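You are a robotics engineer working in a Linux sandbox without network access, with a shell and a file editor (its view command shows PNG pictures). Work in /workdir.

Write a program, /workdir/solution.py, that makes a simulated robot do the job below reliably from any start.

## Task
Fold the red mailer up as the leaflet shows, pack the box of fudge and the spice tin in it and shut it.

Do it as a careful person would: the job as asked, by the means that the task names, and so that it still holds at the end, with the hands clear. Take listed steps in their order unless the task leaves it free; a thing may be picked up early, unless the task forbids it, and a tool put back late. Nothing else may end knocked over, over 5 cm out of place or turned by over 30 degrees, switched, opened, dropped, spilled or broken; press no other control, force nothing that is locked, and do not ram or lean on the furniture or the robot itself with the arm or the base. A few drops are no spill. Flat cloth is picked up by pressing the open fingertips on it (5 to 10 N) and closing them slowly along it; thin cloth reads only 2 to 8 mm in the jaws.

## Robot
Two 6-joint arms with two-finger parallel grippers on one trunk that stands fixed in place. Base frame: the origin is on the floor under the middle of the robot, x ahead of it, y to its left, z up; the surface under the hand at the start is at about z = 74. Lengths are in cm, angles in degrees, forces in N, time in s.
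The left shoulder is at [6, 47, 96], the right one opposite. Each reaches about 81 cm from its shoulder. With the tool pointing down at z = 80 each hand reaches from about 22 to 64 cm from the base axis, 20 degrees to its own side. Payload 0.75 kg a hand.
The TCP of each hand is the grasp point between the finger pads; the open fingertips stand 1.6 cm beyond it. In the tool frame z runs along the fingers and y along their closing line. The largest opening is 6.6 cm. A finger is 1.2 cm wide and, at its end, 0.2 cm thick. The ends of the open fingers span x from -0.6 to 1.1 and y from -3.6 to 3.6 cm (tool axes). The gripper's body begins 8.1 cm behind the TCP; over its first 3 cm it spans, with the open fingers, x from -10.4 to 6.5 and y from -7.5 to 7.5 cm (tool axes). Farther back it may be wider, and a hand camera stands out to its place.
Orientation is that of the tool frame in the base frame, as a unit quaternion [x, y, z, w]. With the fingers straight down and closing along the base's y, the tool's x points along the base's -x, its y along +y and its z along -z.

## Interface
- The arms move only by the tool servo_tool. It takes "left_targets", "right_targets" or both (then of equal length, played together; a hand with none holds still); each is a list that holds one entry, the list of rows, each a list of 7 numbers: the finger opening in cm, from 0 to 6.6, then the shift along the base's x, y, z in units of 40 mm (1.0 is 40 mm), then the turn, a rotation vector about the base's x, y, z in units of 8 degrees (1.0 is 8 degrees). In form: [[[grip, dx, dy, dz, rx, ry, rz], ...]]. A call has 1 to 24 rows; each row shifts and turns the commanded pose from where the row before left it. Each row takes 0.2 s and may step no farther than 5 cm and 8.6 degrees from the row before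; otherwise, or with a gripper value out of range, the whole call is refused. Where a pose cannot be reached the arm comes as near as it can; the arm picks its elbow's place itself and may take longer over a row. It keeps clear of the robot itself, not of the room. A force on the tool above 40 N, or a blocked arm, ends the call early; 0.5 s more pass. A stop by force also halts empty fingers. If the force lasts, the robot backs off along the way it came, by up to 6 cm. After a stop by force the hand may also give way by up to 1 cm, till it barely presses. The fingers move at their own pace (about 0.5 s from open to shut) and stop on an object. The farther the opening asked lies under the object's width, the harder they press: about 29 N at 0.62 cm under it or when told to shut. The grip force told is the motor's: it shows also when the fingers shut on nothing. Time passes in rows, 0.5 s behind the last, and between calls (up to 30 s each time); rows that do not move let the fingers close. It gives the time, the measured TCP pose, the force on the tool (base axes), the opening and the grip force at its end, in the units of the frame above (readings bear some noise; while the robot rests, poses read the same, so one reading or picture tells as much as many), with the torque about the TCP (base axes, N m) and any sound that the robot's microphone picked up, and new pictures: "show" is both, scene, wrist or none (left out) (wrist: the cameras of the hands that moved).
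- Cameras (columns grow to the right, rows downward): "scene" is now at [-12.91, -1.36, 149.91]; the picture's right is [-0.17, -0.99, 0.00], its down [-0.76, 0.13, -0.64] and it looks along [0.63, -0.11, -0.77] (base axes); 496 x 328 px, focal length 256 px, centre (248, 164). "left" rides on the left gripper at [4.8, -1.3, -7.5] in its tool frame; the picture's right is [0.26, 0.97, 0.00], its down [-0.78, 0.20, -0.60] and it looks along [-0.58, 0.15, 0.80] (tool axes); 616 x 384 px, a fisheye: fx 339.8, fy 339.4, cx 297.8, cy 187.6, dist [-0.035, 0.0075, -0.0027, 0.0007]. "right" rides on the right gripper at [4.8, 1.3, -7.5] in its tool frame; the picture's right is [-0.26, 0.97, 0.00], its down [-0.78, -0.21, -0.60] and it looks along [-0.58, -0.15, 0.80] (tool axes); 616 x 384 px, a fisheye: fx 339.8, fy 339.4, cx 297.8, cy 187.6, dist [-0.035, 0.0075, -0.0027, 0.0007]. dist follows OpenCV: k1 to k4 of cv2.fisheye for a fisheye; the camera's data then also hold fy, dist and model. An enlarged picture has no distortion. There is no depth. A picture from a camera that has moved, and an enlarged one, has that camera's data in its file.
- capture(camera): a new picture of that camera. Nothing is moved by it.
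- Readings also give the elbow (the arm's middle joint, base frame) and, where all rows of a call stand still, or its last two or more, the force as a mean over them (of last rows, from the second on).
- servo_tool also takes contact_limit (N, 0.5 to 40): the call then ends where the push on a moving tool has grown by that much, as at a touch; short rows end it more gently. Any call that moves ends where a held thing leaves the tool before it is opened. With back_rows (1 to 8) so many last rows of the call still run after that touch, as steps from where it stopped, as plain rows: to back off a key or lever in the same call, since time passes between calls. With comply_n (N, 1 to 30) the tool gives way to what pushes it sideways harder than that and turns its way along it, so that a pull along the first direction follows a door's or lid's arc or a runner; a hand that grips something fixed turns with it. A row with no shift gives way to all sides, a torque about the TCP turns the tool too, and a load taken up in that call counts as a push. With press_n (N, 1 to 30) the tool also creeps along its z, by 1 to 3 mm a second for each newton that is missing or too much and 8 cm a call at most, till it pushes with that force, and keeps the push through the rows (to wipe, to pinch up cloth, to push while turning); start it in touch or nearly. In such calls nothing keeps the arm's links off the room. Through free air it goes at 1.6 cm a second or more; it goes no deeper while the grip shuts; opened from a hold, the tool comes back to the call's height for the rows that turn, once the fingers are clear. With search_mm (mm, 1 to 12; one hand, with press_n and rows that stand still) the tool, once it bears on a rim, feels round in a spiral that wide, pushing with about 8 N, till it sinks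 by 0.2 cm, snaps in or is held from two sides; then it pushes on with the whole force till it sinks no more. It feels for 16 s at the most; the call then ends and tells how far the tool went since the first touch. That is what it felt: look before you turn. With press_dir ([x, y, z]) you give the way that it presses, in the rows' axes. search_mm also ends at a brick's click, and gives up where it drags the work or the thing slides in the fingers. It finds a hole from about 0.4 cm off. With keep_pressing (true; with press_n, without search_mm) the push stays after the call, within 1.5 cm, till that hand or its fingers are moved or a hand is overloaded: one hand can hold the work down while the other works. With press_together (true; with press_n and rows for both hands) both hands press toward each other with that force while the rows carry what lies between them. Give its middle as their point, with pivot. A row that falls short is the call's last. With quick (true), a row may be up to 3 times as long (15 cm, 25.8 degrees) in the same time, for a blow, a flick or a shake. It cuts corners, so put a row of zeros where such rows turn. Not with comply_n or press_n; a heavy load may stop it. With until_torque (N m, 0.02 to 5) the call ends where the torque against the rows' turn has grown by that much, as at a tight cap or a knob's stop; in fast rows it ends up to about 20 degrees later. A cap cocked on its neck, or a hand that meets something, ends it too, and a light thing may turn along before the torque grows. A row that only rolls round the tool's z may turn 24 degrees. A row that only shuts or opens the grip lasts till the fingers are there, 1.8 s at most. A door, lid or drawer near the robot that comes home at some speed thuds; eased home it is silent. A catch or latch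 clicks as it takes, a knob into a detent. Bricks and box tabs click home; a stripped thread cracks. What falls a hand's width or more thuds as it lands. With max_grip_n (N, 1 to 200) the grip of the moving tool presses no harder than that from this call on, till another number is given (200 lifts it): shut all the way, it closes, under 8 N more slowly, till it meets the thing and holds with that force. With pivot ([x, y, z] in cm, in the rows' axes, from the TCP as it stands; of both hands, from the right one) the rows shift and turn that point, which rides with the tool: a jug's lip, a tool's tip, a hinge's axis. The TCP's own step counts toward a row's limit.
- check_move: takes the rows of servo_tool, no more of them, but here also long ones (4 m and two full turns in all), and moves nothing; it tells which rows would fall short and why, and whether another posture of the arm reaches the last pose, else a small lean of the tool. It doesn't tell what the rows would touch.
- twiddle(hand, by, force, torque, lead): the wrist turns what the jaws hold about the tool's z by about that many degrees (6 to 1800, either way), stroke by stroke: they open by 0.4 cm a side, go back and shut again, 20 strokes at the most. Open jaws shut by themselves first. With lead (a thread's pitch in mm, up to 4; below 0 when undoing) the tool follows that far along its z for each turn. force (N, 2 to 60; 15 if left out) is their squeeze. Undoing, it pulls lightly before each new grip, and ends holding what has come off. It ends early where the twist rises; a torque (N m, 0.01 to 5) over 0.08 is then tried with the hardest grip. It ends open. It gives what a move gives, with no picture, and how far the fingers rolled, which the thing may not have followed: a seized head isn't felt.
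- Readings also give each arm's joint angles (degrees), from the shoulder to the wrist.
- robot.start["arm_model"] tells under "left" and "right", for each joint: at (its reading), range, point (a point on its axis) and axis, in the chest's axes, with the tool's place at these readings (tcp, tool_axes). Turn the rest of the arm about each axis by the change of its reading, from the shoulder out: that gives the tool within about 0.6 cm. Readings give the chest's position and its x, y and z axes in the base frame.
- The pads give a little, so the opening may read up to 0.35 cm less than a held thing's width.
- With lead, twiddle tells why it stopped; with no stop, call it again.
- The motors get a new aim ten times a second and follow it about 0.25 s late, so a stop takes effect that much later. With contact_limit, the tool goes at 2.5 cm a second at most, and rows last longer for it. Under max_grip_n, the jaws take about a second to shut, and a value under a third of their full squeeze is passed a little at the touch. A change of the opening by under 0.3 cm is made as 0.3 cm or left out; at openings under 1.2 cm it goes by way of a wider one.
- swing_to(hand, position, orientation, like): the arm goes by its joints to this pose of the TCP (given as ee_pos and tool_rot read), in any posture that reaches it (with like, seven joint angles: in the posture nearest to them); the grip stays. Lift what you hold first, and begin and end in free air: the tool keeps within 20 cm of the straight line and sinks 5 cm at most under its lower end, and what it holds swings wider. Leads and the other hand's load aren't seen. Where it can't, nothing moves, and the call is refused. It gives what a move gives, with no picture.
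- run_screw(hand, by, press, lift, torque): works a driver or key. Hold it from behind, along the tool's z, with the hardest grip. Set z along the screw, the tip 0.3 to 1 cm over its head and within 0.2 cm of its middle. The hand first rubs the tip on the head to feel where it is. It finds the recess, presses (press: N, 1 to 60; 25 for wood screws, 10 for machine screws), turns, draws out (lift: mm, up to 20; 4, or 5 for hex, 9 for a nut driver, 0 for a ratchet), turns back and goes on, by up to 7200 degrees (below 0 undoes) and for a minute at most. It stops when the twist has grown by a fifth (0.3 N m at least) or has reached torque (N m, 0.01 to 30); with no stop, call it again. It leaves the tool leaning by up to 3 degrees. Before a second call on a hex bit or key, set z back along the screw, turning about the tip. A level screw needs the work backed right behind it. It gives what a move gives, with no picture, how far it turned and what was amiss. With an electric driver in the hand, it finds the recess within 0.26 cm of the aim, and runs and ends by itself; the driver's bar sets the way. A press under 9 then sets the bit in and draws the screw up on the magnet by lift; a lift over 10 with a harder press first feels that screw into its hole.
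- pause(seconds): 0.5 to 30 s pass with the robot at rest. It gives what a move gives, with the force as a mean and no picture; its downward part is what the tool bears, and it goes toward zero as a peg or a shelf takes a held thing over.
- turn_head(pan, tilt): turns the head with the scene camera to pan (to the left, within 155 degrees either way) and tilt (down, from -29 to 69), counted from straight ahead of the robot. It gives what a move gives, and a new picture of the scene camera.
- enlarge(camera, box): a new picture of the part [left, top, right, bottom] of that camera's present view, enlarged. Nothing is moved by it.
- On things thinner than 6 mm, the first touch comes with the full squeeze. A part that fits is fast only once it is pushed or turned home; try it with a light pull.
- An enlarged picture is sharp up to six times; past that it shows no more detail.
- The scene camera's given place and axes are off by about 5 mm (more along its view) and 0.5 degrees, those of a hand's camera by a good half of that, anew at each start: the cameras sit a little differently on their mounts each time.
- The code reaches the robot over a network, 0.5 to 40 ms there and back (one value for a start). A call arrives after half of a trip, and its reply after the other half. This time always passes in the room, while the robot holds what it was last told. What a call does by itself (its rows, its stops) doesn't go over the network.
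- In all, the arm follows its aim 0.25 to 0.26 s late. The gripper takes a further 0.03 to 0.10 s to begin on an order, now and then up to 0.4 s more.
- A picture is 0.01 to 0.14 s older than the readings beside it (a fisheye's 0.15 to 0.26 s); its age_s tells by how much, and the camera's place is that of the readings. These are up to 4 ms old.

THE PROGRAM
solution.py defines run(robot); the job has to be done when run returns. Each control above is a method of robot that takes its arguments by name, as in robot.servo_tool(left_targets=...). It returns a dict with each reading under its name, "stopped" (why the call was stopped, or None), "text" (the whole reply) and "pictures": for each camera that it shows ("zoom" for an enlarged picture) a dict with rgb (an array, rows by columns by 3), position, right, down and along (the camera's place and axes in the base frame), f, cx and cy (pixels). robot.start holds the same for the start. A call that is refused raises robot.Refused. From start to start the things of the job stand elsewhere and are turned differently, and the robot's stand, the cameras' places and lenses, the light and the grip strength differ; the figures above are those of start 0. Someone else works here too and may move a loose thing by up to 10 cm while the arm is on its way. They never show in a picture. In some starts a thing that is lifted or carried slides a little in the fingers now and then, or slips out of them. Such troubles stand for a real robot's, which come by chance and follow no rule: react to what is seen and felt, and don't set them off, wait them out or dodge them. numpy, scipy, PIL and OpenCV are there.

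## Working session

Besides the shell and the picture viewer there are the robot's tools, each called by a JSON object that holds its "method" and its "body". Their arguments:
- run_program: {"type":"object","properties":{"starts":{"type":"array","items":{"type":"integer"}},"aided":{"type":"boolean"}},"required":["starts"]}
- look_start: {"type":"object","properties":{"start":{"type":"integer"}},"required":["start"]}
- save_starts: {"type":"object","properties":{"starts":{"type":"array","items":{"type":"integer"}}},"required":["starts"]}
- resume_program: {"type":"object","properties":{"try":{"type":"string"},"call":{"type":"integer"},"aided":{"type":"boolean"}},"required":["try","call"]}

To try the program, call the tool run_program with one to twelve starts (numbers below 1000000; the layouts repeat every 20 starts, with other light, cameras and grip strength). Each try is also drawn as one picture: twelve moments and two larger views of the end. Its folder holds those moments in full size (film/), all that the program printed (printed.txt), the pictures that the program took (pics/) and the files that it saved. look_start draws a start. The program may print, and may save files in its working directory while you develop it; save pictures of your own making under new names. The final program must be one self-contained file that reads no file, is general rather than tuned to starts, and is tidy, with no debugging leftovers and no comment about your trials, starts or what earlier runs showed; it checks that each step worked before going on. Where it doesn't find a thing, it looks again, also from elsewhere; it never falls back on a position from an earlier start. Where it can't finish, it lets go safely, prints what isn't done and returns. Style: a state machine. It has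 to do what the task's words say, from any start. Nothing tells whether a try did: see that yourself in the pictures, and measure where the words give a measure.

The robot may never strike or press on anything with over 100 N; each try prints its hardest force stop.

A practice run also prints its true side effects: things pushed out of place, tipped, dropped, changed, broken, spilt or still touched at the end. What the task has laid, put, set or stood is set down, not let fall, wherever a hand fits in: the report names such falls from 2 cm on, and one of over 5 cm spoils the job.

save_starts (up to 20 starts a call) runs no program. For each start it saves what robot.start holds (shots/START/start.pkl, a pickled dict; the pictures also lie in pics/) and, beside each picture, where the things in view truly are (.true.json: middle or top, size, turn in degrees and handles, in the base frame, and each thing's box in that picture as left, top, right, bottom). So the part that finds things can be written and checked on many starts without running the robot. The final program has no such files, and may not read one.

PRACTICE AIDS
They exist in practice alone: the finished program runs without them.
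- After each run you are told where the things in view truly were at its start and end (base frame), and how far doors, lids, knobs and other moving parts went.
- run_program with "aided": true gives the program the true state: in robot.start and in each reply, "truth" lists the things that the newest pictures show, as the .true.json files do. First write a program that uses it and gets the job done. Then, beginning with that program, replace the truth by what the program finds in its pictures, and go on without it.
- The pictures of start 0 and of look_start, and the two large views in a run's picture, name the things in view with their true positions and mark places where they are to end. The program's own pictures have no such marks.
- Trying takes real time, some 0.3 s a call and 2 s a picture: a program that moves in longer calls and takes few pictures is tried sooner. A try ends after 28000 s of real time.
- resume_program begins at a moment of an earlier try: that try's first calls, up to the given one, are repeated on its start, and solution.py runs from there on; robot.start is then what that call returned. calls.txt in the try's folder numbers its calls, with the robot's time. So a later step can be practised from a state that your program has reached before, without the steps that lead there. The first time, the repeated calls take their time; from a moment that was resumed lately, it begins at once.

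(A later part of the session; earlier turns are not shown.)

{"method": "run_program", "body": {"starts": [101,102,106,107,111,112,114,117,105,110,104,100], "aided": true}}

```text
start 101: the program ran to its end; ended at 78 s after 44 calls; force stops 0; side effects: none; picture: runs/050_start101/film.png
truly, at the start (base frame, cm): red mailer middle [23.4, 22.7, 74.1], turned -88.0 degrees; box of fudge middle [49.4, -10.3, 74.9], turned 63.0 degrees; red mailer inside top [23.8, 22.7, 74.3], turned -88.0 degrees; spice tin middle [46.8, 4.1, 74.9], turned -146.0 degrees; red mailer right inner wall middle [23.9, 3.5, 74.1], turned to 0.0 degrees (shut 90.0, open 0.0); red mailer right wall top middle [23.8, 7.0, 74.1], turned to 0.0 degrees (shut 90.0, open 0.0); red mailer right back ear middle [32.2, 12.1, 74.1], turned to 0.0 degrees (shut 90.0, open 0.0); red mailer right lid wing middle [40.8, 13.1, 74.1], turned to 0.0 degrees (shut 90.0, open 0.0); red mailer right outer wall middle [23.7, 10.6, 74.1], turned to -0.0 degrees (shut 90.0, open 0.0); red mailer left back ear middle [31.6, 33.8, 74.1], turned to 0.0 degrees (shut 90.0, open 0.0); red mailer back wall middle [32.0, 22.9, 74.1], turned to -0.0 degrees (shut 90.0, open 0.0); red mailer left lid wing middle [40.2, 33.3, 74.1], turned to 0.0 degrees (shut 90.0, open 0.0); red mailer lid middle [40.5, 23.2, 74.1], turned to -0.0 degrees (shut 90.0, open 0.0); red mailer left outer wall middle [23.0, 34.8, 74.1], turned to -0.0 degrees (shut 90.0, open 0.0); red mailer left wall top middle [22.9, 38.4, 74.1], turned to 0.0 degrees (shut 90.0, open 0.0); red mailer tuck flap middle [48.6, 23.4, 74.1], turned to -0.0 degrees (shut 90.0, open 0.0)
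truly, at the end (base frame, cm): red mailer middle [23.4, 22.7, 74.1], turned -88.0 degrees; box of fudge middle [49.4, -10.3, 74.9], turned 63.0 degrees; red mailer inside top [23.8, 22.7, 74.3], turned -88.0 degrees; spice tin middle [46.8, 4.1, 74.9], turned -146.0 degrees; red mailer right outer wall middle [23.7, 10.6, 74.1], turned to -0.0 degrees (shut 90.0, open 0.0); red mailer left outer wall middle [23.0, 34.8, 74.1], turned to -0.0 degrees (shut 90.0, open 0.0); red mailer left wall top middle [22.9, 38.4, 74.1], turned to 0.0 degrees (shut 90.0, open 0.0); red mailer right wall top middle [23.8, 7.0, 74.1], turned to 0.0 degrees (shut 90.0, open 0.0); red mailer left inner wall middle [22.8, 41.9, 74.1], turned to 0.0 degrees (shut 90.0, open 0.0); red mailer right inner wall middle [23.9, 3.5, 74.1], turned to 0.0 degrees (shut 90.0, open 0.0); red mailer left back ear middle [31.6, 33.8, 74.1], turned to 0.0 degrees (shut 90.0, open 0.0); red mailer right back ear middle [32.2, 12.1, 74.1], turned to 0.0 degrees (shut 90.0, open 0.0); red mailer back wall middle [32.0, 22.9, 74.1], turned to -0.0 degrees (shut 90.0, open 0.0); red mailer left lid wing middle [40.2, 33.3, 74.1], turned to 0.0 degrees (shut 90.0, open 0.0); red mailer right lid wing middle [40.8, 13.1, 74.1], turned to 0.0 degrees (shut 90.0, open 0.0); red mailer lid middle [40.5, 23.2, 74.1], turned to -0.0 degrees (shut 90.0, open 0.0)
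truly, parts that move: red mailer right inner wall turns from 90 (shut) to 0 (open) degrees: 0 at the start, 0 to 0 on the way, 0 at the end; red mailer right wall top turns from 90 (shut) to 0 (open) degrees: 0 at the start, 0 to 0 on the way, 0 at the end; red mailer right back ear turns from 90 (shut) to 0 (open) degrees: 0 at the start, 0 to 0 on the way, 0 at the end; red mailer right lid wing turns from 90 (shut) to 0 (open) degrees: 0 at the start, 0 to 0 on the way, 0 at the end; red mailer right outer wall turns from 90 (shut) to 0 (open) degrees: -0 at the start, -0 to -0 on the way, -0 at the end; red mailer left back ear turns from 90 (shut) to 0 (open) degrees: 0 at the start, 0 to 0 on the way, 0 at the end; red mailer back wall turns from 90 (shut) to 0 (open) degrees: -0 at the start, -0 to -0 on the way, -0 at the end; red mailer left lid wing turns from 90 (shut) to 0 (open) degrees: 0 at the start, 0 to 0 on the way, 0 at the end

start 102: the program ran to its end; ended at 841 s after 523 calls; force stops 1, the hardest at 40 N; side effects: gift mailer flap is still touched; gift mailer right side is still touched; gift mailer right inner is still touched; picture: runs/050_start102/film.png
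truly, at the start (base frame, cm): red mailer middle [42.0, 14.8, 74.1], turned -66.0 degrees; box of fudge middle [36.7, -13.7, 74.9], turned 39.0 degrees; red mailer inside top [42.4, 14.9, 74.3], turned -66.0 degrees; spice tin middle [66.1, -13.9, 74.9], turned 101.0 degrees; red mailer left front ear middle [29.8, 21.2, 74.1], turned to -0.0 degrees (shut 90.0, open 0.0); red mailer front wall middle [34.2, 11.2, 74.1], turned to 0.0 degrees (shut 90.0, open 0.0); red mailer left outer wall middle [37.1, 25.8, 74.1], turned to -0.0 degrees (shut 90.0, open 0.0); red mailer left wall top middle [35.6, 29.1, 74.1], turned to 0.0 degrees (shut 90.0, open 0.0); red mailer left inner wall middle [34.1, 32.3, 74.1], turned to 0.0 degrees (shut 90.0, open 0.0); red mailer left back ear middle [45.3, 28.2, 74.1], turned to 0.0 degrees (shut 90.0, open 0.0); red mailer right front ear middle [38.8, 1.4, 74.1], turned to -0.0 degrees (shut 90.0, open 0.0); red mailer back wall middle [49.9, 18.4, 74.1], turned to -0.0 degrees (shut 90.0, open 0.0); red mailer right outer wall middle [47.0, 3.8, 74.1], turned to -0.0 degrees (shut 90.0, open 0.0); red mailer right wall top middle [48.5, 0.5, 74.1], turned to 0.0 degrees (shut 90.0, open 0.0); red mailer right back ear middle [54.3, 8.4, 74.1], turned to 0.0 degrees (shut 90.0, open 0.0); red mailer left lid wing middle [53.5, 31.0, 74.1], turned to 0.0 degrees (shut 90.0, open 0.0)
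truly, at the end (base frame, cm): red mailer middle [37.0, -29.7, 84.4], turned 109.0 degrees; box of fudge middle [43.8, 39.5, 74.9], turned -42.0 degrees; spice tin middle [66.1, -13.9, 74.9], turned 101.0 degrees; red mailer right inner wall middle [31.4, -19.5, 95.1], turned to 62.0 degrees (shut 90.0, open 0.0); red mailer right outer wall middle [35.0, -21.3, 92.8], turned to -12.7 degrees (shut 90.0, open 0.0); red mailer right wall top middle [34.7, -18.8, 95.3], turned to 43.0 degrees (shut 90.0, open 0.0); red mailer right front ear middle [32.3, -26.8, 92.3], turned to 88.8 degrees (shut 90.0, open 0.0); red mailer right back ear middle [31.8, -22.5, 88.0], turned to 88.8 degrees (shut 90.0, open 0.0); red mailer right lid wing middle [23.6, -23.4, 88.4], turned to 0.1 degrees (shut 90.0, open 0.0); red mailer front wall middle [34.5, -34.2, 88.0], turned to 88.3 degrees (shut 90.0, open 0.0); red mailer back wall middle [33.3, -26.7, 80.3], turned to 91.2 degrees (shut 90.0, open 0.0); red mailer lid middle [25.9, -30.3, 81.3], turned to 25.6 degrees (shut 90.0, open 0.0); red mailer tuck flap middle [19.4, -34.7, 83.5], turned to 5.0 degrees (shut 90.0, open 0.0); red mailer left inner wall middle [35.6, -36.0, 78.4], turned to 97.9 degrees (shut 90.0, open 0.0); red mailer left front ear middle [36.2, -38.4, 80.4], turned to 89.5 degrees (shut 90.0, open 0.0); red mailer left outer wall middle [35.9, -36.5, 77.9], turned to 89.6 degrees (shut 90.0, open 0.0)
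truly, parts that move: red mailer left front ear turns from 90 (shut) to 0 (open) degrees: -0 at the start, -14.4 to 172 on the way, 89.5 at the end; red mailer front wall turns from 90 (shut) to 0 (open) degrees: 0 at the start, 0 to 141.9 on the way, 88.3 at the end; red mailer left outer wall turns from 90 (shut) to 0 (open) degrees: -0 at the start, -0 to 90.4 on the way, 89.6 at the end; red mailer left wall top turns from 90 (shut) to 0 (open) degrees: 0 at the start, -0.5 to 98.4 on the way, 81.4 at the end; red mailer left inner wall turns from 90 (shut) to 0 (open) degrees: 0 at the start, 0 to 110.2 on the way, 97.9 at the end; red mailer left back ear turns from 90 (shut) to 0 (open) degrees: 0 at the start, 0 to 166.8 on the way, 90.2 at the end; red mailer right front ear turns from 90 (shut) to 0 (open) degrees: -0 at the start, -14.4 to 172 on the way, 88.8 at the end; red mailer back wall turns from 90 (shut) to 0 (open) degrees: -0 at the start, -0 to 91.2 on the way, 91.2 at the end

start 106: the program ran to its end; ended at 1209 s after 690 calls; force stops 0; side effects: none; picture: runs/050_start106/film.png
truly, at the start (base frame, cm): red mailer middle [23.8, 14.0, 74.1], turned -87.0 degrees; box of fudge middle [40.4, -4.7, 74.9], turned 109.0 degrees; red mailer inside top [24.2, 14.0, 74.3], turned -87.0 degrees; spice tin middle [52.3, -6.3, 74.9], turned -115.0 degrees; red mailer left lid wing middle [40.4, 24.9, 74.1], turned to 0.0 degrees (shut 90.0, open 0.0); red mailer left back ear middle [31.7, 25.3, 74.1], turned to 0.0 degrees (shut 90.0, open 0.0); leaflet middle [67.9, 17.0, 87.3], turned -90.0 degrees; red mailer tuck flap middle [49.0, 15.2, 74.1], turned to -0.0 degrees (shut 90.0, open 0.0); red mailer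 lid middle [40.9, 14.8, 74.1], turned to -0.0 degrees (shut 90.0, open 0.0); red mailer left inner wall middle [22.8, 33.2, 74.1], turned to 0.0 degrees (shut 90.0, open 0.0); red mailer left wall top middle [23.0, 29.6, 74.1], turned to 0.0 degrees (shut 90.0, open 0.0); red mailer back wall middle [32.4, 14.4, 74.1], turned to -0.0 degrees (shut 90.0, open 0.0); orange t-shirt middle [64.3, 56.9, 77.6], its own corners (two of the hem, then the upper outer ends) [[56.4, 56.5, 74.5], [63.6, 57.3, 74.5], [69.2, 47.1, 74.5], [58.8, 64.6, 74.5]], the middle of its top edge [72.7, 54.6, 74.9], 20% lying open; red mailer left outer wall middle [23.2, 26.1, 74.1], turned to -0.0 degrees (shut 90.0, open 0.0); enamel basin middle [64.0, 56.0, 78.0], turned -90.0 degrees; red mailer right lid wing middle [41.4, 4.7, 74.1], turned to 0.0 degrees (shut 90.0, open 0.0)
truly, at the end (base frame, cm): red mailer middle [37.0, 8.6, 74.1], turned -95.0 degrees; box of fudge middle [37.3, 12.3, 75.2], turned 173.0 degrees; red mailer inside top [37.4, 8.5, 74.3], turned -95.0 degrees; spice tin middle [36.6, 5.5, 75.2], turned -125.0 degrees; red mailer left wall top middle [37.7, 17.0, 80.7], turned to 80.1 degrees (shut 90.0, open 0.0); red mailer left outer wall middle [37.7, 17.4, 77.4], turned to 89.7 degrees (shut 90.0, open 0.0); red mailer left inner wall middle [37.6, 16.7, 77.6], turned to 99.2 degrees (shut 90.0, open 0.0); red mailer left lid wing middle [37.7, 16.2, 78.0], turned to 91.4 degrees (shut 90.0, open 0.0); red mailer left back ear middle [40.6, 16.8, 77.2], turned to 89.5 degrees (shut 90.0, open 0.0); red mailer right wall top middle [36.3, 0.1, 80.6], turned to 93.6 degrees (shut 90.0, open 0.0); red mailer lid middle [37.0, 8.6, 80.4], turned to 91.5 degrees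 (shut 90.0, open 0.0); red mailer right outer wall middle [36.2, -0.3, 77.4], turned to 89.6 degrees (shut 90.0, open 0.0); red mailer front wall middle [31.5, 9.0, 77.4], turned to 89.3 degrees (shut 90.0, open 0.0); red mailer tuck flap middle [31.8, 9.0, 77.3], turned to 88.1 degrees (shut 90.0, open 0.0); red mailer right front ear middle [33.2, 0.3, 77.3], turned to 89.5 degrees (shut 90.0, open 0.0); red mailer right inner wall middle [36.3, 0.4, 77.4], turned to 85.7 degrees (shut 90.0, open 0.0)
truly, parts that move: red mailer left lid wing turns from 90 (shut) to 0 (open) degrees: 0 at the start, 0 to 172 on the way, 91.4 at the end; red mailer left back ear turns from 90 (shut) to 0 (open) degrees: 0 at the start, 0 to 161.2 on the way, 89.5 at the end; red mailer tuck flap turns from 90 (shut) to 0 (open) degrees: -0 at the start, -0 to 119.8 on the way, 88.1 at the end; red mailer lid turns from 90 (shut) to 0 (open) degrees: -0 at the start, -1.3 to 91.5 on the way, 91.5 at the end; red mailer left inner wall turns from 90 (shut) to 0 (open) degrees: 0 at the start, 0 to 110.8 on the way, 99.2 at the end; red mailer left wall top turns from 90 (shut) to 0 (open) degrees: 0 at the start, -1.1 to 89.7 on the way, 80.1 at the end; red mailer back wall turns from 90 (shut) to 0 (open) degrees: -0 at the start, -0 to 91.2 on the way, 91.1 at the end; red mailer left outer wall turns from 90 (shut) to 0 (open) degrees: -0 at the start, -1.1 to 90.4 on the way, 89.7 at the end

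start 107: the program ran to its end; ended at 1285 s after 727 calls; force stops 0; side effects: none; picture: runs/050_start107/film.png
truly, at the start (base frame, cm): red mailer middle [35.7, 18.1, 74.1], turned -80.0 degrees; box of fudge middle [60.3, -8.1, 74.9], turned -101.0 degrees; red mailer inside top [36.1, 18.2, 74.3], turned -80.0 degrees; spice tin middle [40.7, -13.2, 74.9], turned -173.0 degrees; red mailer left outer wall middle [33.6, 30.0, 74.1], turned to -0.0 degrees (shut 90.0, open 0.0); red mailer left back ear middle [42.2, 30.3, 74.1], turned to 0.0 degrees (shut 90.0, open 0.0); red mailer back wall middle [44.3, 19.6, 74.1], turned to -0.0 degrees (shut 90.0, open 0.0); red mailer left wall top middle [33.0, 33.6, 74.1], turned to 0.0 degrees (shut 90.0, open 0.0); red mailer left front ear middle [25.5, 27.3, 74.1], turned to -0.0 degrees (shut 90.0, open 0.0); red mailer left inner wall middle [32.4, 37.0, 74.1], turned to 0.0 degrees (shut 90.0, open 0.0); red mailer front wall middle [27.2, 16.6, 74.1], turned to 0.0 degrees (shut 90.0, open 0.0); red mailer left lid wing middle [50.9, 31.0, 74.1], turned to 0.0 degrees (shut 90.0, open 0.0); red mailer lid middle [52.6, 21.1, 74.1], turned to -0.0 degrees (shut 90.0, open 0.0); red mailer right back ear middle [46.0, 8.9, 74.1], turned to 0.0 degrees (shut 90.0, open 0.0); red mailer right outer wall middle [37.8, 6.2, 74.1], turned to -0.0 degrees (shut 90.0, open 0.0); red mailer right front ear middle [29.2, 5.9, 74.1], turned to -0.0 degrees (shut 90.0, open 0.0)
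truly, at the end (base frame, cm): red mailer middle [34.6, 7.3, 74.1], turned -84.0 degrees; box of fudge middle [34.0, 10.6, 75.2], turned 6.0 degrees; red mailer inside top [35.0, 7.3, 74.3], turned -84.0 degrees; spice tin middle [32.8, 3.9, 75.2], turned 168.0 degrees; red mailer left lid wing middle [38.4, 17.8, 85.9], turned to 14.4 degrees (shut 90.0, open 0.0); red mailer left wall top middle [33.8, 15.8, 80.7], turned to 81.6 degrees (shut 90.0, open 0.0); red mailer left outer wall middle [33.7, 16.1, 77.4], turned to 89.6 degrees (shut 90.0, open 0.0); red mailer left inner wall middle [33.8, 15.4, 77.6], turned to 97.7 degrees (shut 90.0, open 0.0); red mailer right lid wing middle [38.5, 0.5, 85.9], turned to 103.6 degrees (shut 90.0, open 0.0); red mailer right wall top middle [35.5, -1.2, 80.7], turned to 80.9 degrees (shut 90.0, open 0.0); red mailer tuck flap middle [40.1, 7.9, 94.0], turned to 0.0 degrees (shut 90.0, open 0.0); red mailer right outer wall middle [35.6, -1.5, 77.4], turned to 89.6 degrees (shut 90.0, open 0.0); red mailer right inner wall middle [35.5, -0.8, 77.6], turned to 98.4 degrees (shut 90.0, open 0.0); red mailer lid middle [40.1, 7.9, 85.9], turned to -0.2 degrees (shut 90.0, open 0.0); red mailer right back ear middle [38.5, -0.9, 77.3], turned to 89.5 degrees (shut 90.0, open 0.0); red mailer front wall middle [29.3, 6.7, 77.4], turned to 89.5 degrees (shut 90.0, open 0.0)
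truly, parts that move: red mailer left outer wall turns from 90 (shut) to 0 (open) degrees: -0 at the start, -0.1 to 90.6 on the way, 89.6 at the end; red mailer left back ear turns from 90 (shut) to 0 (open) degrees: 0 at the start, 0 to 167.8 on the way, 89.5 at the end; red mailer back wall turns from 90 (shut) to 0 (open) degrees: -0 at the start, -0 to 90.4 on the way, 89.7 at the end; red mailer left wall top turns from 90 (shut) to 0 (open) degrees: 0 at the start, -0.6 to 99.1 on the way, 81.6 at the end; red mailer left front ear turns from 90 (shut) to 0 (open) degrees: -0 at the start, -20.9 to 172 on the way, 89.5 at the end; red mailer left inner wall turns from 90 (shut) to 0 (open) degrees: 0 at the start, -0.6 to 109.8 on the way, 97.7 at the end; red mailer front wall turns from 90 (shut) to 0 (open) degrees: 0 at the start, 0 to 144 on the way, 89.5 at the end; red mailer left lid wing turns from 90 (shut) to 0 (open) degrees: 0 at the start, -0.1 to 21 on the way, 14.4 at the end

start 111: the program ran to its end; ended at 1134 s after 674 calls; force stops 0; side effects: none; picture: runs/050_start111/film.png
truly, at the start (base frame, cm): red mailer middle [42.8, 9.5, 74.1], turned -170.0 degrees; box of fudge middle [45.7, -31.1, 74.9], turned -58.0 degrees; red mailer inside top [42.8, 9.1, 74.3], turned -170.0 degrees; spice tin middle [49.4, -21.6, 74.9], turned 179.0 degrees; red mailer front wall middle [41.3, 18.0, 74.1], turned to 0.0 degrees (shut 90.0, open 0.0); red mailer right front ear middle [30.6, 16.0, 74.1], turned to -0.0 degrees (shut 90.0, open 0.0); red mailer right outer wall middle [30.9, 7.4, 74.1], turned to -0.0 degrees (shut 90.0, open 0.0); red mailer left front ear middle [52.0, 19.8, 74.1], turned to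 -0.0 degrees (shut 90.0, open 0.0); red mailer right wall top middle [27.3, 6.7, 74.1], turned to 0.0 degrees (shut 90.0, open 0.0); red mailer back wall middle [44.3, 1.0, 74.1], turned to -0.0 degrees (shut 90.0, open 0.0); red mailer right lid wing middle [35.8, -9.2, 74.1], turned to 0.0 degrees (shut 90.0, open 0.0); red mailer left outer wall middle [54.7, 11.6, 74.1], turned to -0.0 degrees (shut 90.0, open 0.0); red mailer right back ear middle [33.6, -0.8, 74.1], turned to 0.0 degrees (shut 90.0, open 0.0); red mailer right inner wall middle [23.9, 6.1, 74.1], turned to 0.0 degrees (shut 90.0, open 0.0); red mailer left wall top middle [58.2, 12.2, 74.1], turned to 0.0 degrees (shut 90.0, open 0.0); red mailer left back ear middle [55.0, 3.0, 74.1], turned to 0.0 degrees (shut 90.0, open 0.0)
truly, at the end (base frame, cm): red mailer middle [39.1, 2.0, 74.1], turned -98.0 degrees; box of fudge middle [39.5, 5.9, 75.2], turned -7.0 degrees; red mailer inside top [39.4, 2.0, 74.3], turned -98.0 degrees; spice tin middle [38.5, -1.4, 75.2], turned -113.0 degrees; red mailer right lid wing middle [38.5, -5.1, 83.4], turned to 103.2 degrees (shut 90.0, open 0.0); red mailer right wall top middle [37.9, -6.4, 80.6], turned to 94.7 degrees (shut 90.0, open 0.0); red mailer right front ear middle [34.9, -6.0, 77.3], turned to 89.5 degrees (shut 90.0, open 0.0); red mailer right outer wall middle [37.8, -6.7, 77.4], turned to 89.6 degrees (shut 90.0, open 0.0); red mailer right inner wall middle [37.9, -6.0, 77.4], turned to 84.7 degrees (shut 90.0, open 0.0); red mailer right back ear middle [40.9, -6.8, 77.3], turned to 89.5 degrees (shut 90.0, open 0.0); red mailer tuck flap middle [35.3, 2.6, 88.3], turned to 65.4 degrees (shut 90.0, open 0.0); red mailer left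 lid wing middle [40.4, 9.6, 83.3], turned to 91.3 degrees (shut 90.0, open 0.0); red mailer lid middle [41.3, 1.7, 84.8], turned to 38.2 degrees (shut 90.0, open 0.0); red mailer left wall top middle [40.2, 10.5, 80.7], turned to 83.2 degrees (shut 90.0, open 0.0); red mailer left front ear middle [37.2, 10.9, 77.3], turned to 89.5 degrees (shut 90.0, open 0.0); red mailer left outer wall middle [40.3, 10.8, 77.4], turned to 89.6 degrees (shut 90.0, open 0.0)
truly, parts that move: red mailer front wall turns from 90 (shut) to 0 (open) degrees: 0 at the start, 0 to 145.8 on the way, 89.5 at the end; red mailer right front ear turns from 90 (shut) to 0 (open) degrees: -0 at the start, -25.8 to 172 on the way, 89.5 at the end; red mailer right outer wall turns from 90 (shut) to 0 (open) degrees: -0 at the start, -0.1 to 90.5 on the way, 89.6 at the end; red mailer left front ear turns from 90 (shut) to 0 (open) degrees: -0 at the start, -25.8 to 172 on the way, 89.5 at the end; red mailer right wall top turns from 90 (shut) to 0 (open) degrees: 0 at the start, -0.5 to 99.4 on the way, 94.7 at the end; red mailer back wall turns from 90 (shut) to 0 (open) degrees: -0 at the start, -0 to 91.2 on the way, 89.5 at the end; red mailer right lid wing turns from 90 (shut) to 0 (open) degrees: 0 at the start, 0 to 172 on the way, 103.2 at the end; red mailer left outer wall turns from 90 (shut) to 0 (open) degrees: -0 at the start, -0.4 to 90.4 on the way, 89.6 at the end

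start 112: the program ran to its end; ended at 1095 s after 655 calls; force stops 1, the hardest at 40 N; side effects: none; picture: runs/050_start112/film.png
truly, at the start (base frame, cm): red mailer middle [41.3, 19.8, 74.1], turned -156.0 degrees; box of fudge middle [25.4, -4.3, 74.9], turned -11.0 degrees; red mailer inside top [41.5, 19.5, 74.3], turned -156.0 degrees; spice tin middle [43.0, -20.5, 74.9], turned -81.0 degrees; red mailer front wall middle [37.8, 27.7, 74.1], turned to 0.0 degrees (shut 90.0, open 0.0); red mailer right front ear middle [27.9, 23.1, 74.1], turned to -0.0 degrees (shut 90.0, open 0.0); red mailer right outer wall middle [30.3, 14.9, 74.1], turned to -0.0 degrees (shut 90.0, open 0.0); red mailer right wall top middle [27.1, 13.4, 74.1], turned to 0.0 degrees (shut 90.0, open 0.0); red mailer back wall middle [44.9, 11.9, 74.1], turned to -0.0 degrees (shut 90.0, open 0.0); red mailer left front ear middle [47.7, 32.1, 74.1], turned to -0.0 degrees (shut 90.0, open 0.0); red mailer right back ear middle [34.9, 7.6, 74.1], turned to 0.0 degrees (shut 90.0, open 0.0); red mailer right inner wall middle [23.8, 11.9, 74.1], turned to 0.0 degrees (shut 90.0, open 0.0); red mailer left outer wall middle [52.4, 24.8, 74.1], turned to -0.0 degrees (shut 90.0, open 0.0); red mailer left wall top middle [55.6, 26.3, 74.1], turned to 0.0 degrees (shut 90.0, open 0.0); red mailer left back ear middle [54.8, 16.6, 74.1], turned to 0.0 degrees (shut 90.0, open 0.0); red mailer right lid wing middle [39.2, 0.1, 74.1], turned to 0.0 degrees (shut 90.0, open 0.0)
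truly, at the end (base frame, cm): red mailer middle [35.1, 0.9, 74.1], turned -92.0 degrees; box of fudge middle [35.5, 5.0, 75.2], turned 177.0 degrees; red mailer inside top [35.5, 0.8, 74.3], turned -92.0 degrees; red mailer right wall top middle [34.8, -7.6, 80.7], turned to 80.5 degrees (shut 90.0, open 0.0); red mailer right outer wall middle [34.7, -8.0, 77.4], turned to 89.6 degrees (shut 90.0, open 0.0); red mailer right front ear middle [31.7, -7.5, 77.3], turned to 89.5 degrees (shut 90.0, open 0.0); red mailer right inner wall middle [34.8, -7.3, 77.6], turned to 98.8 degrees (shut 90.0, open 0.0); red mailer right lid wing middle [35.0, -6.3, 78.1], turned to 103.2 degrees (shut 90.0, open 0.0); red mailer right back ear middle [37.7, -7.8, 77.2], turned to 89.5 degrees (shut 90.0, open 0.0); red mailer left wall top middle [35.5, 9.4, 80.7], turned to 83.2 degrees (shut 90.0, open 0.0); red mailer lid middle [35.2, 0.9, 80.4], turned to 91.5 degrees (shut 90.0, open 0.0); red mailer left outer wall middle [35.5, 9.7, 77.4], turned to 89.6 degrees (shut 90.0, open 0.0); red mailer front wall middle [29.7, 1.1, 77.4], turned to 89.3 degrees (shut 90.0, open 0.0); red mailer tuck flap middle [30.0, 1.1, 77.3], turned to 88.1 degrees (shut 90.0, open 0.0); red mailer left inner wall middle [35.5, 9.0, 77.5], turned to 96.1 degrees (shut 90.0, open 0.0); red mailer left lid wing middle [35.6, 8.5, 78.0], turned to 91.6 degrees (shut 90.0, open 0.0)
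truly, parts that move: red mailer front wall turns from 90 (shut) to 0 (open) degrees: 0 at the start, 0 to 146.1 on the way, 89.3 at the end; red mailer right front ear turns from 90 (shut) to 0 (open) degrees: -0 at the start, -26.8 to 172 on the way, 89.5 at the end; red mailer right outer wall turns from 90 (shut) to 0 (open) degrees: -0 at the start, -0 to 90.4 on the way, 89.6 at the end; red mailer right wall top turns from 90 (shut) to 0 (open) degrees: 0 at the start, -0.4 to 98.7 on the way, 80.5 at the end; red mailer back wall turns from 90 (shut) to 0 (open) degrees: -0 at the start, -0 to 91.2 on the way, 91.1 at the end; red mailer left front ear turns from 90 (shut) to 0 (open) degrees: -0 at the start, -26.8 to 172 on the way, 89.5 at the end; red mailer right back ear turns from 90 (shut) to 0 (open) degrees: 0 at the start, 0 to 165.4 on the way, 89.5 at the end; red mailer right inner wall turns from 90 (shut) to 0 (open) degrees: 0 at the start, 0 to 107.9 on the way, 98.8 at the end

start 114: the program ran to its end; ended at 1233 s after 736 calls; force stops 1, the hardest at 40 N; side effects: none; picture: runs/050_start114/film.png
truly, at the start (base frame, cm): red mailer middle [25.1, 3.9, 74.1], turned -88.0 degrees; box of fudge middle [39.0, -13.5, 74.9], turned -132.0 degrees; red mailer inside top [25.5, 3.9, 74.3], turned -88.0 degrees; spice tin middle [53.9, -14.8, 74.9], turned 173.0 degrees; red mailer right back ear middle [34.0, -6.7, 74.1], turned to 0.0 degrees (shut 90.0, open 0.0); red mailer right lid wing middle [42.6, -5.6, 74.1], turned to 0.0 degrees (shut 90.0, open 0.0); red mailer right inner wall middle [25.8, -15.3, 74.1], turned to 0.0 degrees (shut 90.0, open 0.0); red mailer right wall top middle [25.7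, -11.8, 74.1], turned to 0.0 degrees (shut 90.0, open 0.0); red mailer right outer wall middle [25.5, -8.2, 74.1], turned to -0.0 degrees (shut 90.0, open 0.0); red mailer back wall middle [33.7, 4.2, 74.1], turned to -0.0 degrees (shut 90.0, open 0.0); red mailer left back ear middle [33.1, 15.1, 74.1], turned to 0.0 degrees (shut 90.0, open 0.0); red mailer lid middle [42.2, 4.5, 74.1], turned to -0.0 degrees (shut 90.0, open 0.0); red mailer left lid wing middle [41.8, 14.6, 74.1], turned to 0.0 degrees (shut 90.0, open 0.0); red mailer left outer wall middle [24.6, 16.0, 74.1], turned to -0.0 degrees (shut 90.0, open 0.0); red mailer left wall top middle [24.5, 19.6, 74.1], turned to 0.0 degrees (shut 90.0, open 0.0); red mailer tuck flap middle [50.3, 4.8, 74.1], turned to -0.0 degrees (shut 90.0, open 0.0)
truly, at the end (base frame, cm): red mailer middle [36.0, 1.9, 74.1], turned -92.0 degrees; box of fudge middle [36.3, 5.3, 75.2], turned -3.0 degrees; red mailer inside top [36.4, 1.9, 74.3], turned -92.0 degrees; red mailer right wall top middle [35.7, -6.6, 80.7], turned to 80.8 degrees (shut 90.0, open 0.0); red mailer right outer wall middle [35.6, -6.9, 77.4], turned to 89.6 degrees (shut 90.0, open 0.0); red mailer right front ear middle [32.6, -6.5, 77.3], turned to 89.5 degrees (shut 90.0, open 0.0); red mailer right inner wall middle [35.7, -6.2, 77.6], turned to 98.5 degrees (shut 90.0, open 0.0); red mailer right lid wing middle [35.9, -5.2, 78.1], turned to 103.2 degrees (shut 90.0, open 0.0); red mailer right back ear middle [38.6, -6.7, 77.2], turned to 89.5 degrees (shut 90.0, open 0.0); red mailer left wall top middle [36.4, 10.4, 80.7], turned to 82.2 degrees (shut 90.0, open 0.0); red mailer left outer wall middle [36.4, 10.7, 77.4], turned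 to 89.6 degrees (shut 90.0, open 0.0); red mailer left inner wall middle [36.3, 10.0, 77.5], turned to 97.1 degrees (shut 90.0, open 0.0); red mailer left lid wing middle [36.5, 9.5, 78.0], turned to 92.1 degrees (shut 90.0, open 0.0); red mailer lid middle [36.0, 1.9, 80.4], turned to 91.5 degrees (shut 90.0, open 0.0); red mailer left back ear middle [39.3, 10.3, 77.2], turned to 89.5 degrees (shut 90.0, open 0.0); red mailer front wall middle [30.6, 2.1, 77.4], turned to 89.3 degrees (shut 90.0, open 0.0)
truly, parts that move: red mailer right back ear turns from 90 (shut) to 0 (open) degrees: 0 at the start, 0 to 162.3 on the way, 89.5 at the end; red mailer right lid wing turns from 90 (shut) to 0 (open) degrees: 0 at the start, 0 to 172 on the way, 103.2 at the end; red mailer right inner wall turns from 90 (shut) to 0 (open) degrees: 0 at the start, 0 to 109.4 on the way, 98.5 at the end; red mailer right wall top turns from 90 (shut) to 0 (open) degrees: 0 at the start, -0.1 to 98.1 on the way, 80.8 at the end; red mailer right outer wall turns from 90 (shut) to 0 (open) degrees: -0 at the start, -0.9 to 90.4 on the way, 89.6 at the end; red mailer back wall turns from 90 (shut) to 0 (open) degrees: -0 at the start, -0 to 91.2 on the way, 91.1 at the end; red mailer left back ear turns from 90 (shut) to 0 (open) degrees: 0 at the start, 0 to 172 on the way, 89.5 at the end; red mailer lid turns from 90 (shut) to 0 (open) degrees: -0 at the start, -0.4 to 91.5 on the way, 91.5 at the end

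start 117: the program ran to its end; ended at 1151 s after 664 calls; force stops 0; side effects: none; picture: runs/050_start117/film.png
truly, at the start (base frame, cm): red mailer middle [38.2, 24.4, 74.1], turned -82.0 degrees; box of fudge middle [34.9, -10.8, 74.9], turned 18.0 degrees; red mailer inside top [38.6, 24.5, 74.3], turned -82.0 degrees; spice tin middle [47.6, -8.2, 74.9], turned -31.0 degrees; red mailer left outer wall middle [36.6, 36.4, 74.1], turned to -0.0 degrees (shut 90.0, open 0.0); red mailer left wall top middle [36.1, 40.0, 74.1], turned to 0.0 degrees (shut 90.0, open 0.0); red mailer left inner wall middle [35.6, 43.5, 74.1], turned to 0.0 degrees (shut 90.0, open 0.0); red mailer left back ear middle [45.2, 36.4, 74.1], turned to 0.0 degrees (shut 90.0, open 0.0); red mailer left front ear middle [28.3, 34.1, 74.1], turned to -0.0 degrees (shut 90.0, open 0.0); red mailer back wall middle [46.8, 25.6, 74.1], turned to -0.0 degrees (shut 90.0, open 0.0); red mailer left lid wing middle [53.9, 36.7, 74.1], turned to 0.0 degrees (shut 90.0, open 0.0); red mailer front wall middle [29.7, 23.3, 74.1], turned to 0.0 degrees (shut 90.0, open 0.0); red mailer right inner wall middle [40.8, 5.4, 74.1], turned to 0.0 degrees (shut 90.0, open 0.0); red mailer lid middle [55.2, 26.7, 74.1], turned to -0.0 degrees (shut 90.0, open 0.0); red mailer right wall top middle [40.3, 8.9, 74.1], turned to 0.0 degrees (shut 90.0, open 0.0); red mailer right front ear middle [31.3, 12.5, 74.1], turned to -0.0 degrees (shut 90.0, open 0.0)
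truly, at the end (base frame, cm): red mailer middle [37.9, 8.5, 74.1], turned -89.0 degrees; box of fudge middle [38.0, 12.3, 75.2], turned 178.0 degrees; red mailer inside top [38.3, 8.5, 74.3], turned -89.0 degrees; spice tin middle [38.4, 5.2, 75.2], turned -75.0 degrees; red mailer left wall top middle [37.8, 17.0, 80.7], turned to 82.2 degrees (shut 90.0, open 0.0); red mailer left outer wall middle [37.8, 17.3, 77.4], turned to 89.6 degrees (shut 90.0, open 0.0); red mailer left lid wing middle [38.0, 16.1, 78.0], turned to 91.5 degrees (shut 90.0, open 0.0); red mailer left inner wall middle [37.8, 16.6, 77.5], turned to 97.1 degrees (shut 90.0, open 0.0); red mailer left back ear middle [40.7, 17.0, 77.2], turned to 89.5 degrees (shut 90.0, open 0.0); red mailer lid middle [38.0, 8.5, 80.4], turned to 91.5 degrees (shut 90.0, open 0.0); red mailer right wall top middle [38.1, 0.0, 80.7], turned to 80.6 degrees (shut 90.0, open 0.0); red mailer front wall middle [32.5, 8.4, 77.4], turned to 89.3 degrees (shut 90.0, open 0.0); red mailer tuck flap middle [32.8, 8.4, 77.3], turned to 88.1 degrees (shut 90.0, open 0.0); red mailer right outer wall middle [38.1, -0.4, 77.4], turned to 89.6 degrees (shut 90.0, open 0.0); red mailer right inner wall middle [38.1, 0.3, 77.6], turned to 98.7 degrees (shut 90.0, open 0.0); red mailer right lid wing middle [38.2, 1.3, 78.1], turned to 103.2 degrees (shut 90.0, open 0.0)
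truly, parts that move: red mailer left outer wall turns from 90 (shut) to 0 (open) degrees: -0 at the start, -0.1 to 90.5 on the way, 89.6 at the end; red mailer left wall top turns from 90 (shut) to 0 (open) degrees: 0 at the start, -0.4 to 99 on the way, 82.2 at the end; red mailer left inner wall turns from 90 (shut) to 0 (open) degrees: 0 at the start, 0 to 109.6 on the way, 97.1 at the end; red mailer left back ear turns from 90 (shut) to 0 (open) degrees: 0 at the start, 0 to 163.5 on the way, 89.5 at the end; red mailer left front ear turns from 90 (shut) to 0 (open) degrees: -0 at the start, -33.8 to 172 on the way, 89.5 at the end; red mailer back wall turns from 90 (shut) to 0 (open) degrees: -0 at the start, -0 to 91.2 on the way, 91.1 at the end; red mailer left lid wing turns from 90 (shut) to 0 (open) degrees: 0 at the start, -0.6 to 172 on the way, 91.5 at the end; red mailer front wall turns from 90 (shut) to 0 (open) degrees: 0 at the start, 0 to 148.4 on the way, 89.3 at the end

start 105: the program ran to its end; ended at 1713 s after 938 calls; force stops 2, the hardest at 46 N; side effects: none; picture: runs/050_start105/film.png
truly, at the start (base frame, cm): red mailer middle [30.0, 9.6, 74.1], turned -55.0 degrees; box of fudge middle [42.2, -18.6, 74.9], turned -20.0 degrees; red mailer inside top [30.3, 9.9, 74.3], turned -55.0 degrees; spice tin middle [54.0, -5.1, 74.9], turned -6.0 degrees; red mailer right front ear middle [29.3, -4.2, 74.1], turned to -0.0 degrees (shut 90.0, open 0.0); red mailer right inner wall middle [41.1, -6.0, 74.1], turned to 0.0 degrees (shut 90.0, open 0.0); red mailer back wall middle [37.1, 14.7, 74.1], turned to -0.0 degrees (shut 90.0, open 0.0); red mailer right wall top middle [39.1, -3.2, 74.1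], turned to 0.0 degrees (shut 90.0, open 0.0); red mailer left back ear middle [30.6, 23.4, 74.1], turned to 0.0 degrees (shut 90.0, open 0.0); red mailer lid middle [44.0, 19.6, 74.1], turned to -0.0 degrees (shut 90.0, open 0.0); red mailer left lid wing middle [38.1, 27.8, 74.1], turned to 0.0 degrees (shut 90.0, open 0.0); red mailer right outer wall middle [37.0, -0.2, 74.1], turned to -0.0 degrees (shut 90.0, open 0.0); red mailer left outer wall middle [23.0, 19.5, 74.1], turned to -0.0 degrees (shut 90.0, open 0.0); red mailer tuck flap middle [50.6, 24.3, 74.1], turned to -0.0 degrees (shut 90.0, open 0.0); red mailer right lid wing middle [49.8, 11.3, 74.1], turned to 0.0 degrees (shut 90.0, open 0.0); red mailer right back ear middle [43.2, 5.7, 74.1], turned to 0.0 degrees (shut 90.0, open 0.0)
truly, at the end (base frame, cm): red mailer middle [39.5, 4.3, 74.1], turned -96.0 degrees; box of fudge middle [39.7, 7.9, 75.2], turned -4.0 degrees; red mailer right wall top middle [38.6, -4.2, 80.7], turned to 80.5 degrees (shut 90.0, open 0.0); red mailer left wall top middle [40.4, 12.7, 80.6], turned to 93.8 degrees (shut 90.0, open 0.0); red mailer right front ear middle [35.6, -3.9, 77.3], turned to 89.5 degrees (shut 90.0, open 0.0); red mailer right outer wall middle [38.6, -4.5, 77.4], turned to 89.6 degrees (shut 90.0, open 0.0); red mailer right inner wall middle [38.6, -3.8, 77.6], turned to 98.8 degrees (shut 90.0, open 0.0); red mailer right lid wing middle [38.8, -2.4, 79.2], turned to 114.5 degrees (shut 90.0, open 0.0); red mailer right back ear middle [41.6, -4.5, 77.3], turned to 89.5 degrees (shut 90.0, open 0.0); red mailer left outer wall middle [40.4, 13.1, 77.4], turned to 89.6 degrees (shut 90.0, open 0.0); red mailer left lid wing middle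 [40.2, 11.4, 79.1], turned to 103.2 degrees (shut 90.0, open 0.0); red mailer left inner wall middle [40.3, 12.4, 77.4], turned to 85.6 degrees (shut 90.0, open 0.0); red mailer left back ear middle [43.4, 12.4, 77.3], turned to 89.5 degrees (shut 90.0, open 0.0); red mailer lid middle [39.8, 4.2, 81.4], turned to 82.8 degrees (shut 90.0, open 0.0); red mailer tuck flap middle [34.5, 4.8, 79.2], turned to 95.7 degrees (shut 90.0, open 0.0); red mailer front wall middle [34.1, 4.8, 77.4], turned to 89.6 degrees (shut 90.0, open 0.0)
truly, parts that move: red mailer right front ear turns from 90 (shut) to 0 (open) degrees: -0 at the start, -26.9 to 172 on the way, 89.5 at the end; red mailer right inner wall turns from 90 (shut) to 0 (open) degrees: 0 at the start, -30.5 to 109.5 on the way, 98.8 at the end; red mailer back wall turns from 90 (shut) to 0 (open) degrees: -0 at the start, -0 to 91.2 on the way, 89.3 at the end; red mailer right wall top turns from 90 (shut) to 0 (open) degrees: 0 at the start, -0.5 to 99 on the way, 80.5 at the end; red mailer left back ear turns from 90 (shut) to 0 (open) degrees: 0 at the start, 0 to 167.6 on the way, 89.5 at the end; red mailer lid turns from 90 (shut) to 0 (open) degrees: -0 at the start, -1 to 84.5 on the way, 82.8 at the end; red mailer left lid wing turns from 90 (shut) to 0 (open) degrees: 0 at the start, 0 to 172 on the way, 103.2 at the end; red mailer right outer wall turns from 90 (shut) to 0 (open) degrees: -0 at the start, -0.2 to 91.1 on the way, 89.6 at the end

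start 110: the program ran to its end; ended at 1170 s after 667 calls; force stops 0; side effects: none; picture: runs/050_start110/film.png
truly, at the start (base frame, cm): red mailer middle [33.0, 22.6, 74.1], turned -88.0 degrees; box of fudge middle [44.4, -1.8, 74.9], turned -110.0 degrees; red mailer inside top [33.4, 22.6, 74.3], turned -88.0 degrees; spice tin middle [53.8, -3.9, 74.9], turned 113.0 degrees; red mailer right inner wall middle [33.8, 3.4, 74.1], turned to 0.0 degrees (shut 90.0, open 0.0); red mailer right wall top middle [33.6, 6.9, 74.1], turned to 0.0 degrees (shut 90.0, open 0.0); red mailer right outer wall middle [33.5, 10.5, 74.1], turned to -0.0 degrees (shut 90.0, open 0.0); red mailer right back ear middle [41.9, 12.1, 74.1], turned to 0.0 degrees (shut 90.0, open 0.0); red mailer back wall middle [41.7, 22.9, 74.1], turned to -0.0 degrees (shut 90.0, open 0.0); red mailer right front ear middle [24.9, 11.4, 74.1], turned to -0.0 degrees (shut 90.0, open 0.0); red mailer front wall middle [24.4, 22.2, 74.1], turned to 0.0 degrees (shut 90.0, open 0.0); red mailer left outer wall middle [32.5, 34.7, 74.1], turned to -0.0 degrees (shut 90.0, open 0.0); red mailer left back ear middle [41.0, 33.8, 74.1], turned to 0.0 degrees (shut 90.0, open 0.0); red mailer left front ear middle [24.0, 33.1, 74.1], turned to -0.0 degrees (shut 90.0, open 0.0); red mailer left wall top middle [32.3, 38.3, 74.1], turned to 0.0 degrees (shut 90.0, open 0.0); red mailer right lid wing middle [50.5, 13.2, 74.1], turned to 0.0 degrees (shut 90.0, open 0.0)
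truly, at the end (base frame, cm): red mailer middle [36.6, 12.8, 74.1], turned -89.0 degrees; box of fudge middle [36.6, 16.6, 75.2], turned 0.0 degrees; red mailer inside top [37.0, 12.9, 74.3], turned -89.0 degrees; spice tin middle [36.9, 9.6, 75.2], turned 171.0 degrees; red mailer left wall top middle [36.4, 21.4, 80.7], turned to 82.1 degrees (shut 90.0, open 0.0); red mailer left outer wall middle [36.3, 21.7, 77.4], turned to 89.6 degrees (shut 90.0, open 0.0); red mailer left lid wing middle [36.5, 20.5, 78.0], turned to 91.4 degrees (shut 90.0, open 0.0); red mailer left inner wall middle [36.4, 21.0, 77.5], turned to 97.2 degrees (shut 90.0, open 0.0); red mailer left back ear middle [39.3, 21.4, 77.2], turned to 89.5 degrees (shut 90.0, open 0.0); red mailer lid middle [36.6, 12.8, 80.4], turned to 91.5 degrees (shut 90.0, open 0.0); red mailer front wall middle [31.1, 12.7, 77.4], turned to 89.3 degrees (shut 90.0, open 0.0); red mailer tuck flap middle [31.4, 12.7, 77.3], turned to 88.1 degrees (shut 90.0, open 0.0); red mailer back wall middle [41.9, 13.0, 77.4], turned to 91.1 degrees (shut 90.0, open 0.0); red mailer right wall top middle [36.8, 4.3, 80.7], turned to 80.4 degrees (shut 90.0, open 0.0); red mailer right lid wing middle [36.9, 5.7, 78.1], turned to 103.3 degrees (shut 90.0, open 0.0); red mailer right front ear middle [33.8, 4.3, 77.3], turned to 89.5 degrees (shut 90.0, open 0.0)
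truly, parts that move: red mailer right inner wall turns from 90 (shut) to 0 (open) degrees: 0 at the start, -0.1 to 101.6 on the way, 98.9 at the end; red mailer right wall top turns from 90 (shut) to 0 (open) degrees: 0 at the start, -0.6 to 99.1 on the way, 80.4 at the end; red mailer right outer wall turns from 90 (shut) to 0 (open) degrees: -0 at the start, -0.2 to 90.4 on the way, 89.7 at the end; red mailer right back ear turns from 90 (shut) to 0 (open) degrees: 0 at the start, 0 to 163.6 on the way, 89.5 at the end; red mailer back wall turns from 90 (shut) to 0 (open) degrees: -0 at the start, -0.1 to 91.1 on the way, 91.1 at the end; red mailer right front ear turns from 90 (shut) to 0 (open) degrees: -0 at the start, -21.7 to 172 on the way, 89.5 at the end; red mailer front wall turns from 90 (shut) to 0 (open) degrees: 0 at the start, 0 to 144.3 on the way, 89.3 at the end; red mailer left outer wall turns from 90 (shut) to 0 (open) degrees: -0 at the start, -0 to 90.4 on the way, 89.6 at the end

start 104: the program ran to its end; ended at 1169 s after 675 calls; force stops 0; side effects: none; picture: runs/050_start104/film.png
truly, at the start (base frame, cm): red mailer middle [24.3, 5.7, 74.1], turned -100.0 degrees; box of fudge middle [46.7, -13.1, 74.9], turned 52.0 degrees; red mailer inside top [24.6, 5.6, 74.3], turned -100.0 degrees; spice tin middle [35.0, -18.5, 74.9], turned -111.0 degrees; red mailer back wall middle [32.8, 4.1, 74.1], turned to -0.0 degrees (shut 90.0, open 0.0); red mailer left back ear middle [34.5, 14.9, 74.1], turned to 0.0 degrees (shut 90.0, open 0.0); red mailer left outer wall middle [26.4, 17.6, 74.1], turned to -0.0 degrees (shut 90.0, open 0.0); red mailer front wall middle [15.8, 7.2, 74.1], turned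 to -0.0 degrees (shut 90.0, open 0.0); red mailer lid middle [41.1, 2.6, 74.1], turned to -0.0 degrees (shut 90.0, open 0.0); red mailer right back ear middle [30.7, -6.5, 74.1], turned to 0.0 degrees (shut 90.0, open 0.0); red mailer right outer wall middle [22.1, -6.2, 74.1], turned to -0.0 degrees (shut 90.0, open 0.0); red mailer left wall top middle [27.0, 21.1, 74.1], turned to 0.0 degrees (shut 90.0, open 0.0); red mailer left lid wing middle [42.9, 12.6, 74.1], turned to 0.0 degrees (shut 90.0, open 0.0); red mailer left front ear middle [17.8, 17.9, 74.1], turned to -0.0 degrees (shut 90.0, open 0.0); red mailer right lid wing middle [39.4, -7.3, 74.1], turned to 0.0 degrees (shut 90.0, open 0.0); red mailer right wall top middle [21.5, -9.8, 74.1], turned to 0.0 degrees (shut 90.0, open 0.0)
truly, at the end (base frame, cm): red mailer middle [35.4, 2.0, 74.1], turned -94.0 degrees; box of fudge middle [35.8, 5.7, 75.2], turned -5.0 degrees; red mailer inside top [35.8, 2.0, 74.3], turned -94.0 degrees; red mailer right wall top middle [34.9, -6.5, 80.7], turned to 80.6 degrees (shut 90.0, open 0.0); red mailer right outer wall middle [34.8, -6.8, 77.4], turned to 89.6 degrees (shut 90.0, open 0.0); red mailer right front ear middle [31.8, -6.3, 77.3], turned to 89.5 degrees (shut 90.0, open 0.0); red mailer right inner wall middle [34.9, -6.1, 77.6], turned to 98.7 degrees (shut 90.0, open 0.0); red mailer right lid wing middle [35.1, -5.2, 78.1], turned to 103.2 degrees (shut 90.0, open 0.0); red mailer right back ear middle [37.8, -6.7, 77.2], turned to 89.5 degrees (shut 90.0, open 0.0); red mailer left wall top middle [35.9, 10.5, 80.7], turned to 82.2 degrees (shut 90.0, open 0.0); red mailer left outer wall middle [36.0, 10.8, 77.4], turned to 89.6 degrees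 (shut 90.0, open 0.0); red mailer left inner wall middle [35.9, 10.1, 77.5], turned to 97.1 degrees (shut 90.0, open 0.0); red mailer left lid wing middle [36.0, 9.6, 78.0], turned to 91.7 degrees (shut 90.0, open 0.0); red mailer lid middle [35.4, 2.0, 80.4], turned to 91.5 degrees (shut 90.0, open 0.0); red mailer front wall middle [30.0, 2.3, 77.4], turned to 89.3 degrees (shut 90.0, open 0.0); red mailer tuck flap middle [30.3, 2.3, 77.3], turned to 88.1 degrees (shut 90.0, open 0.0)
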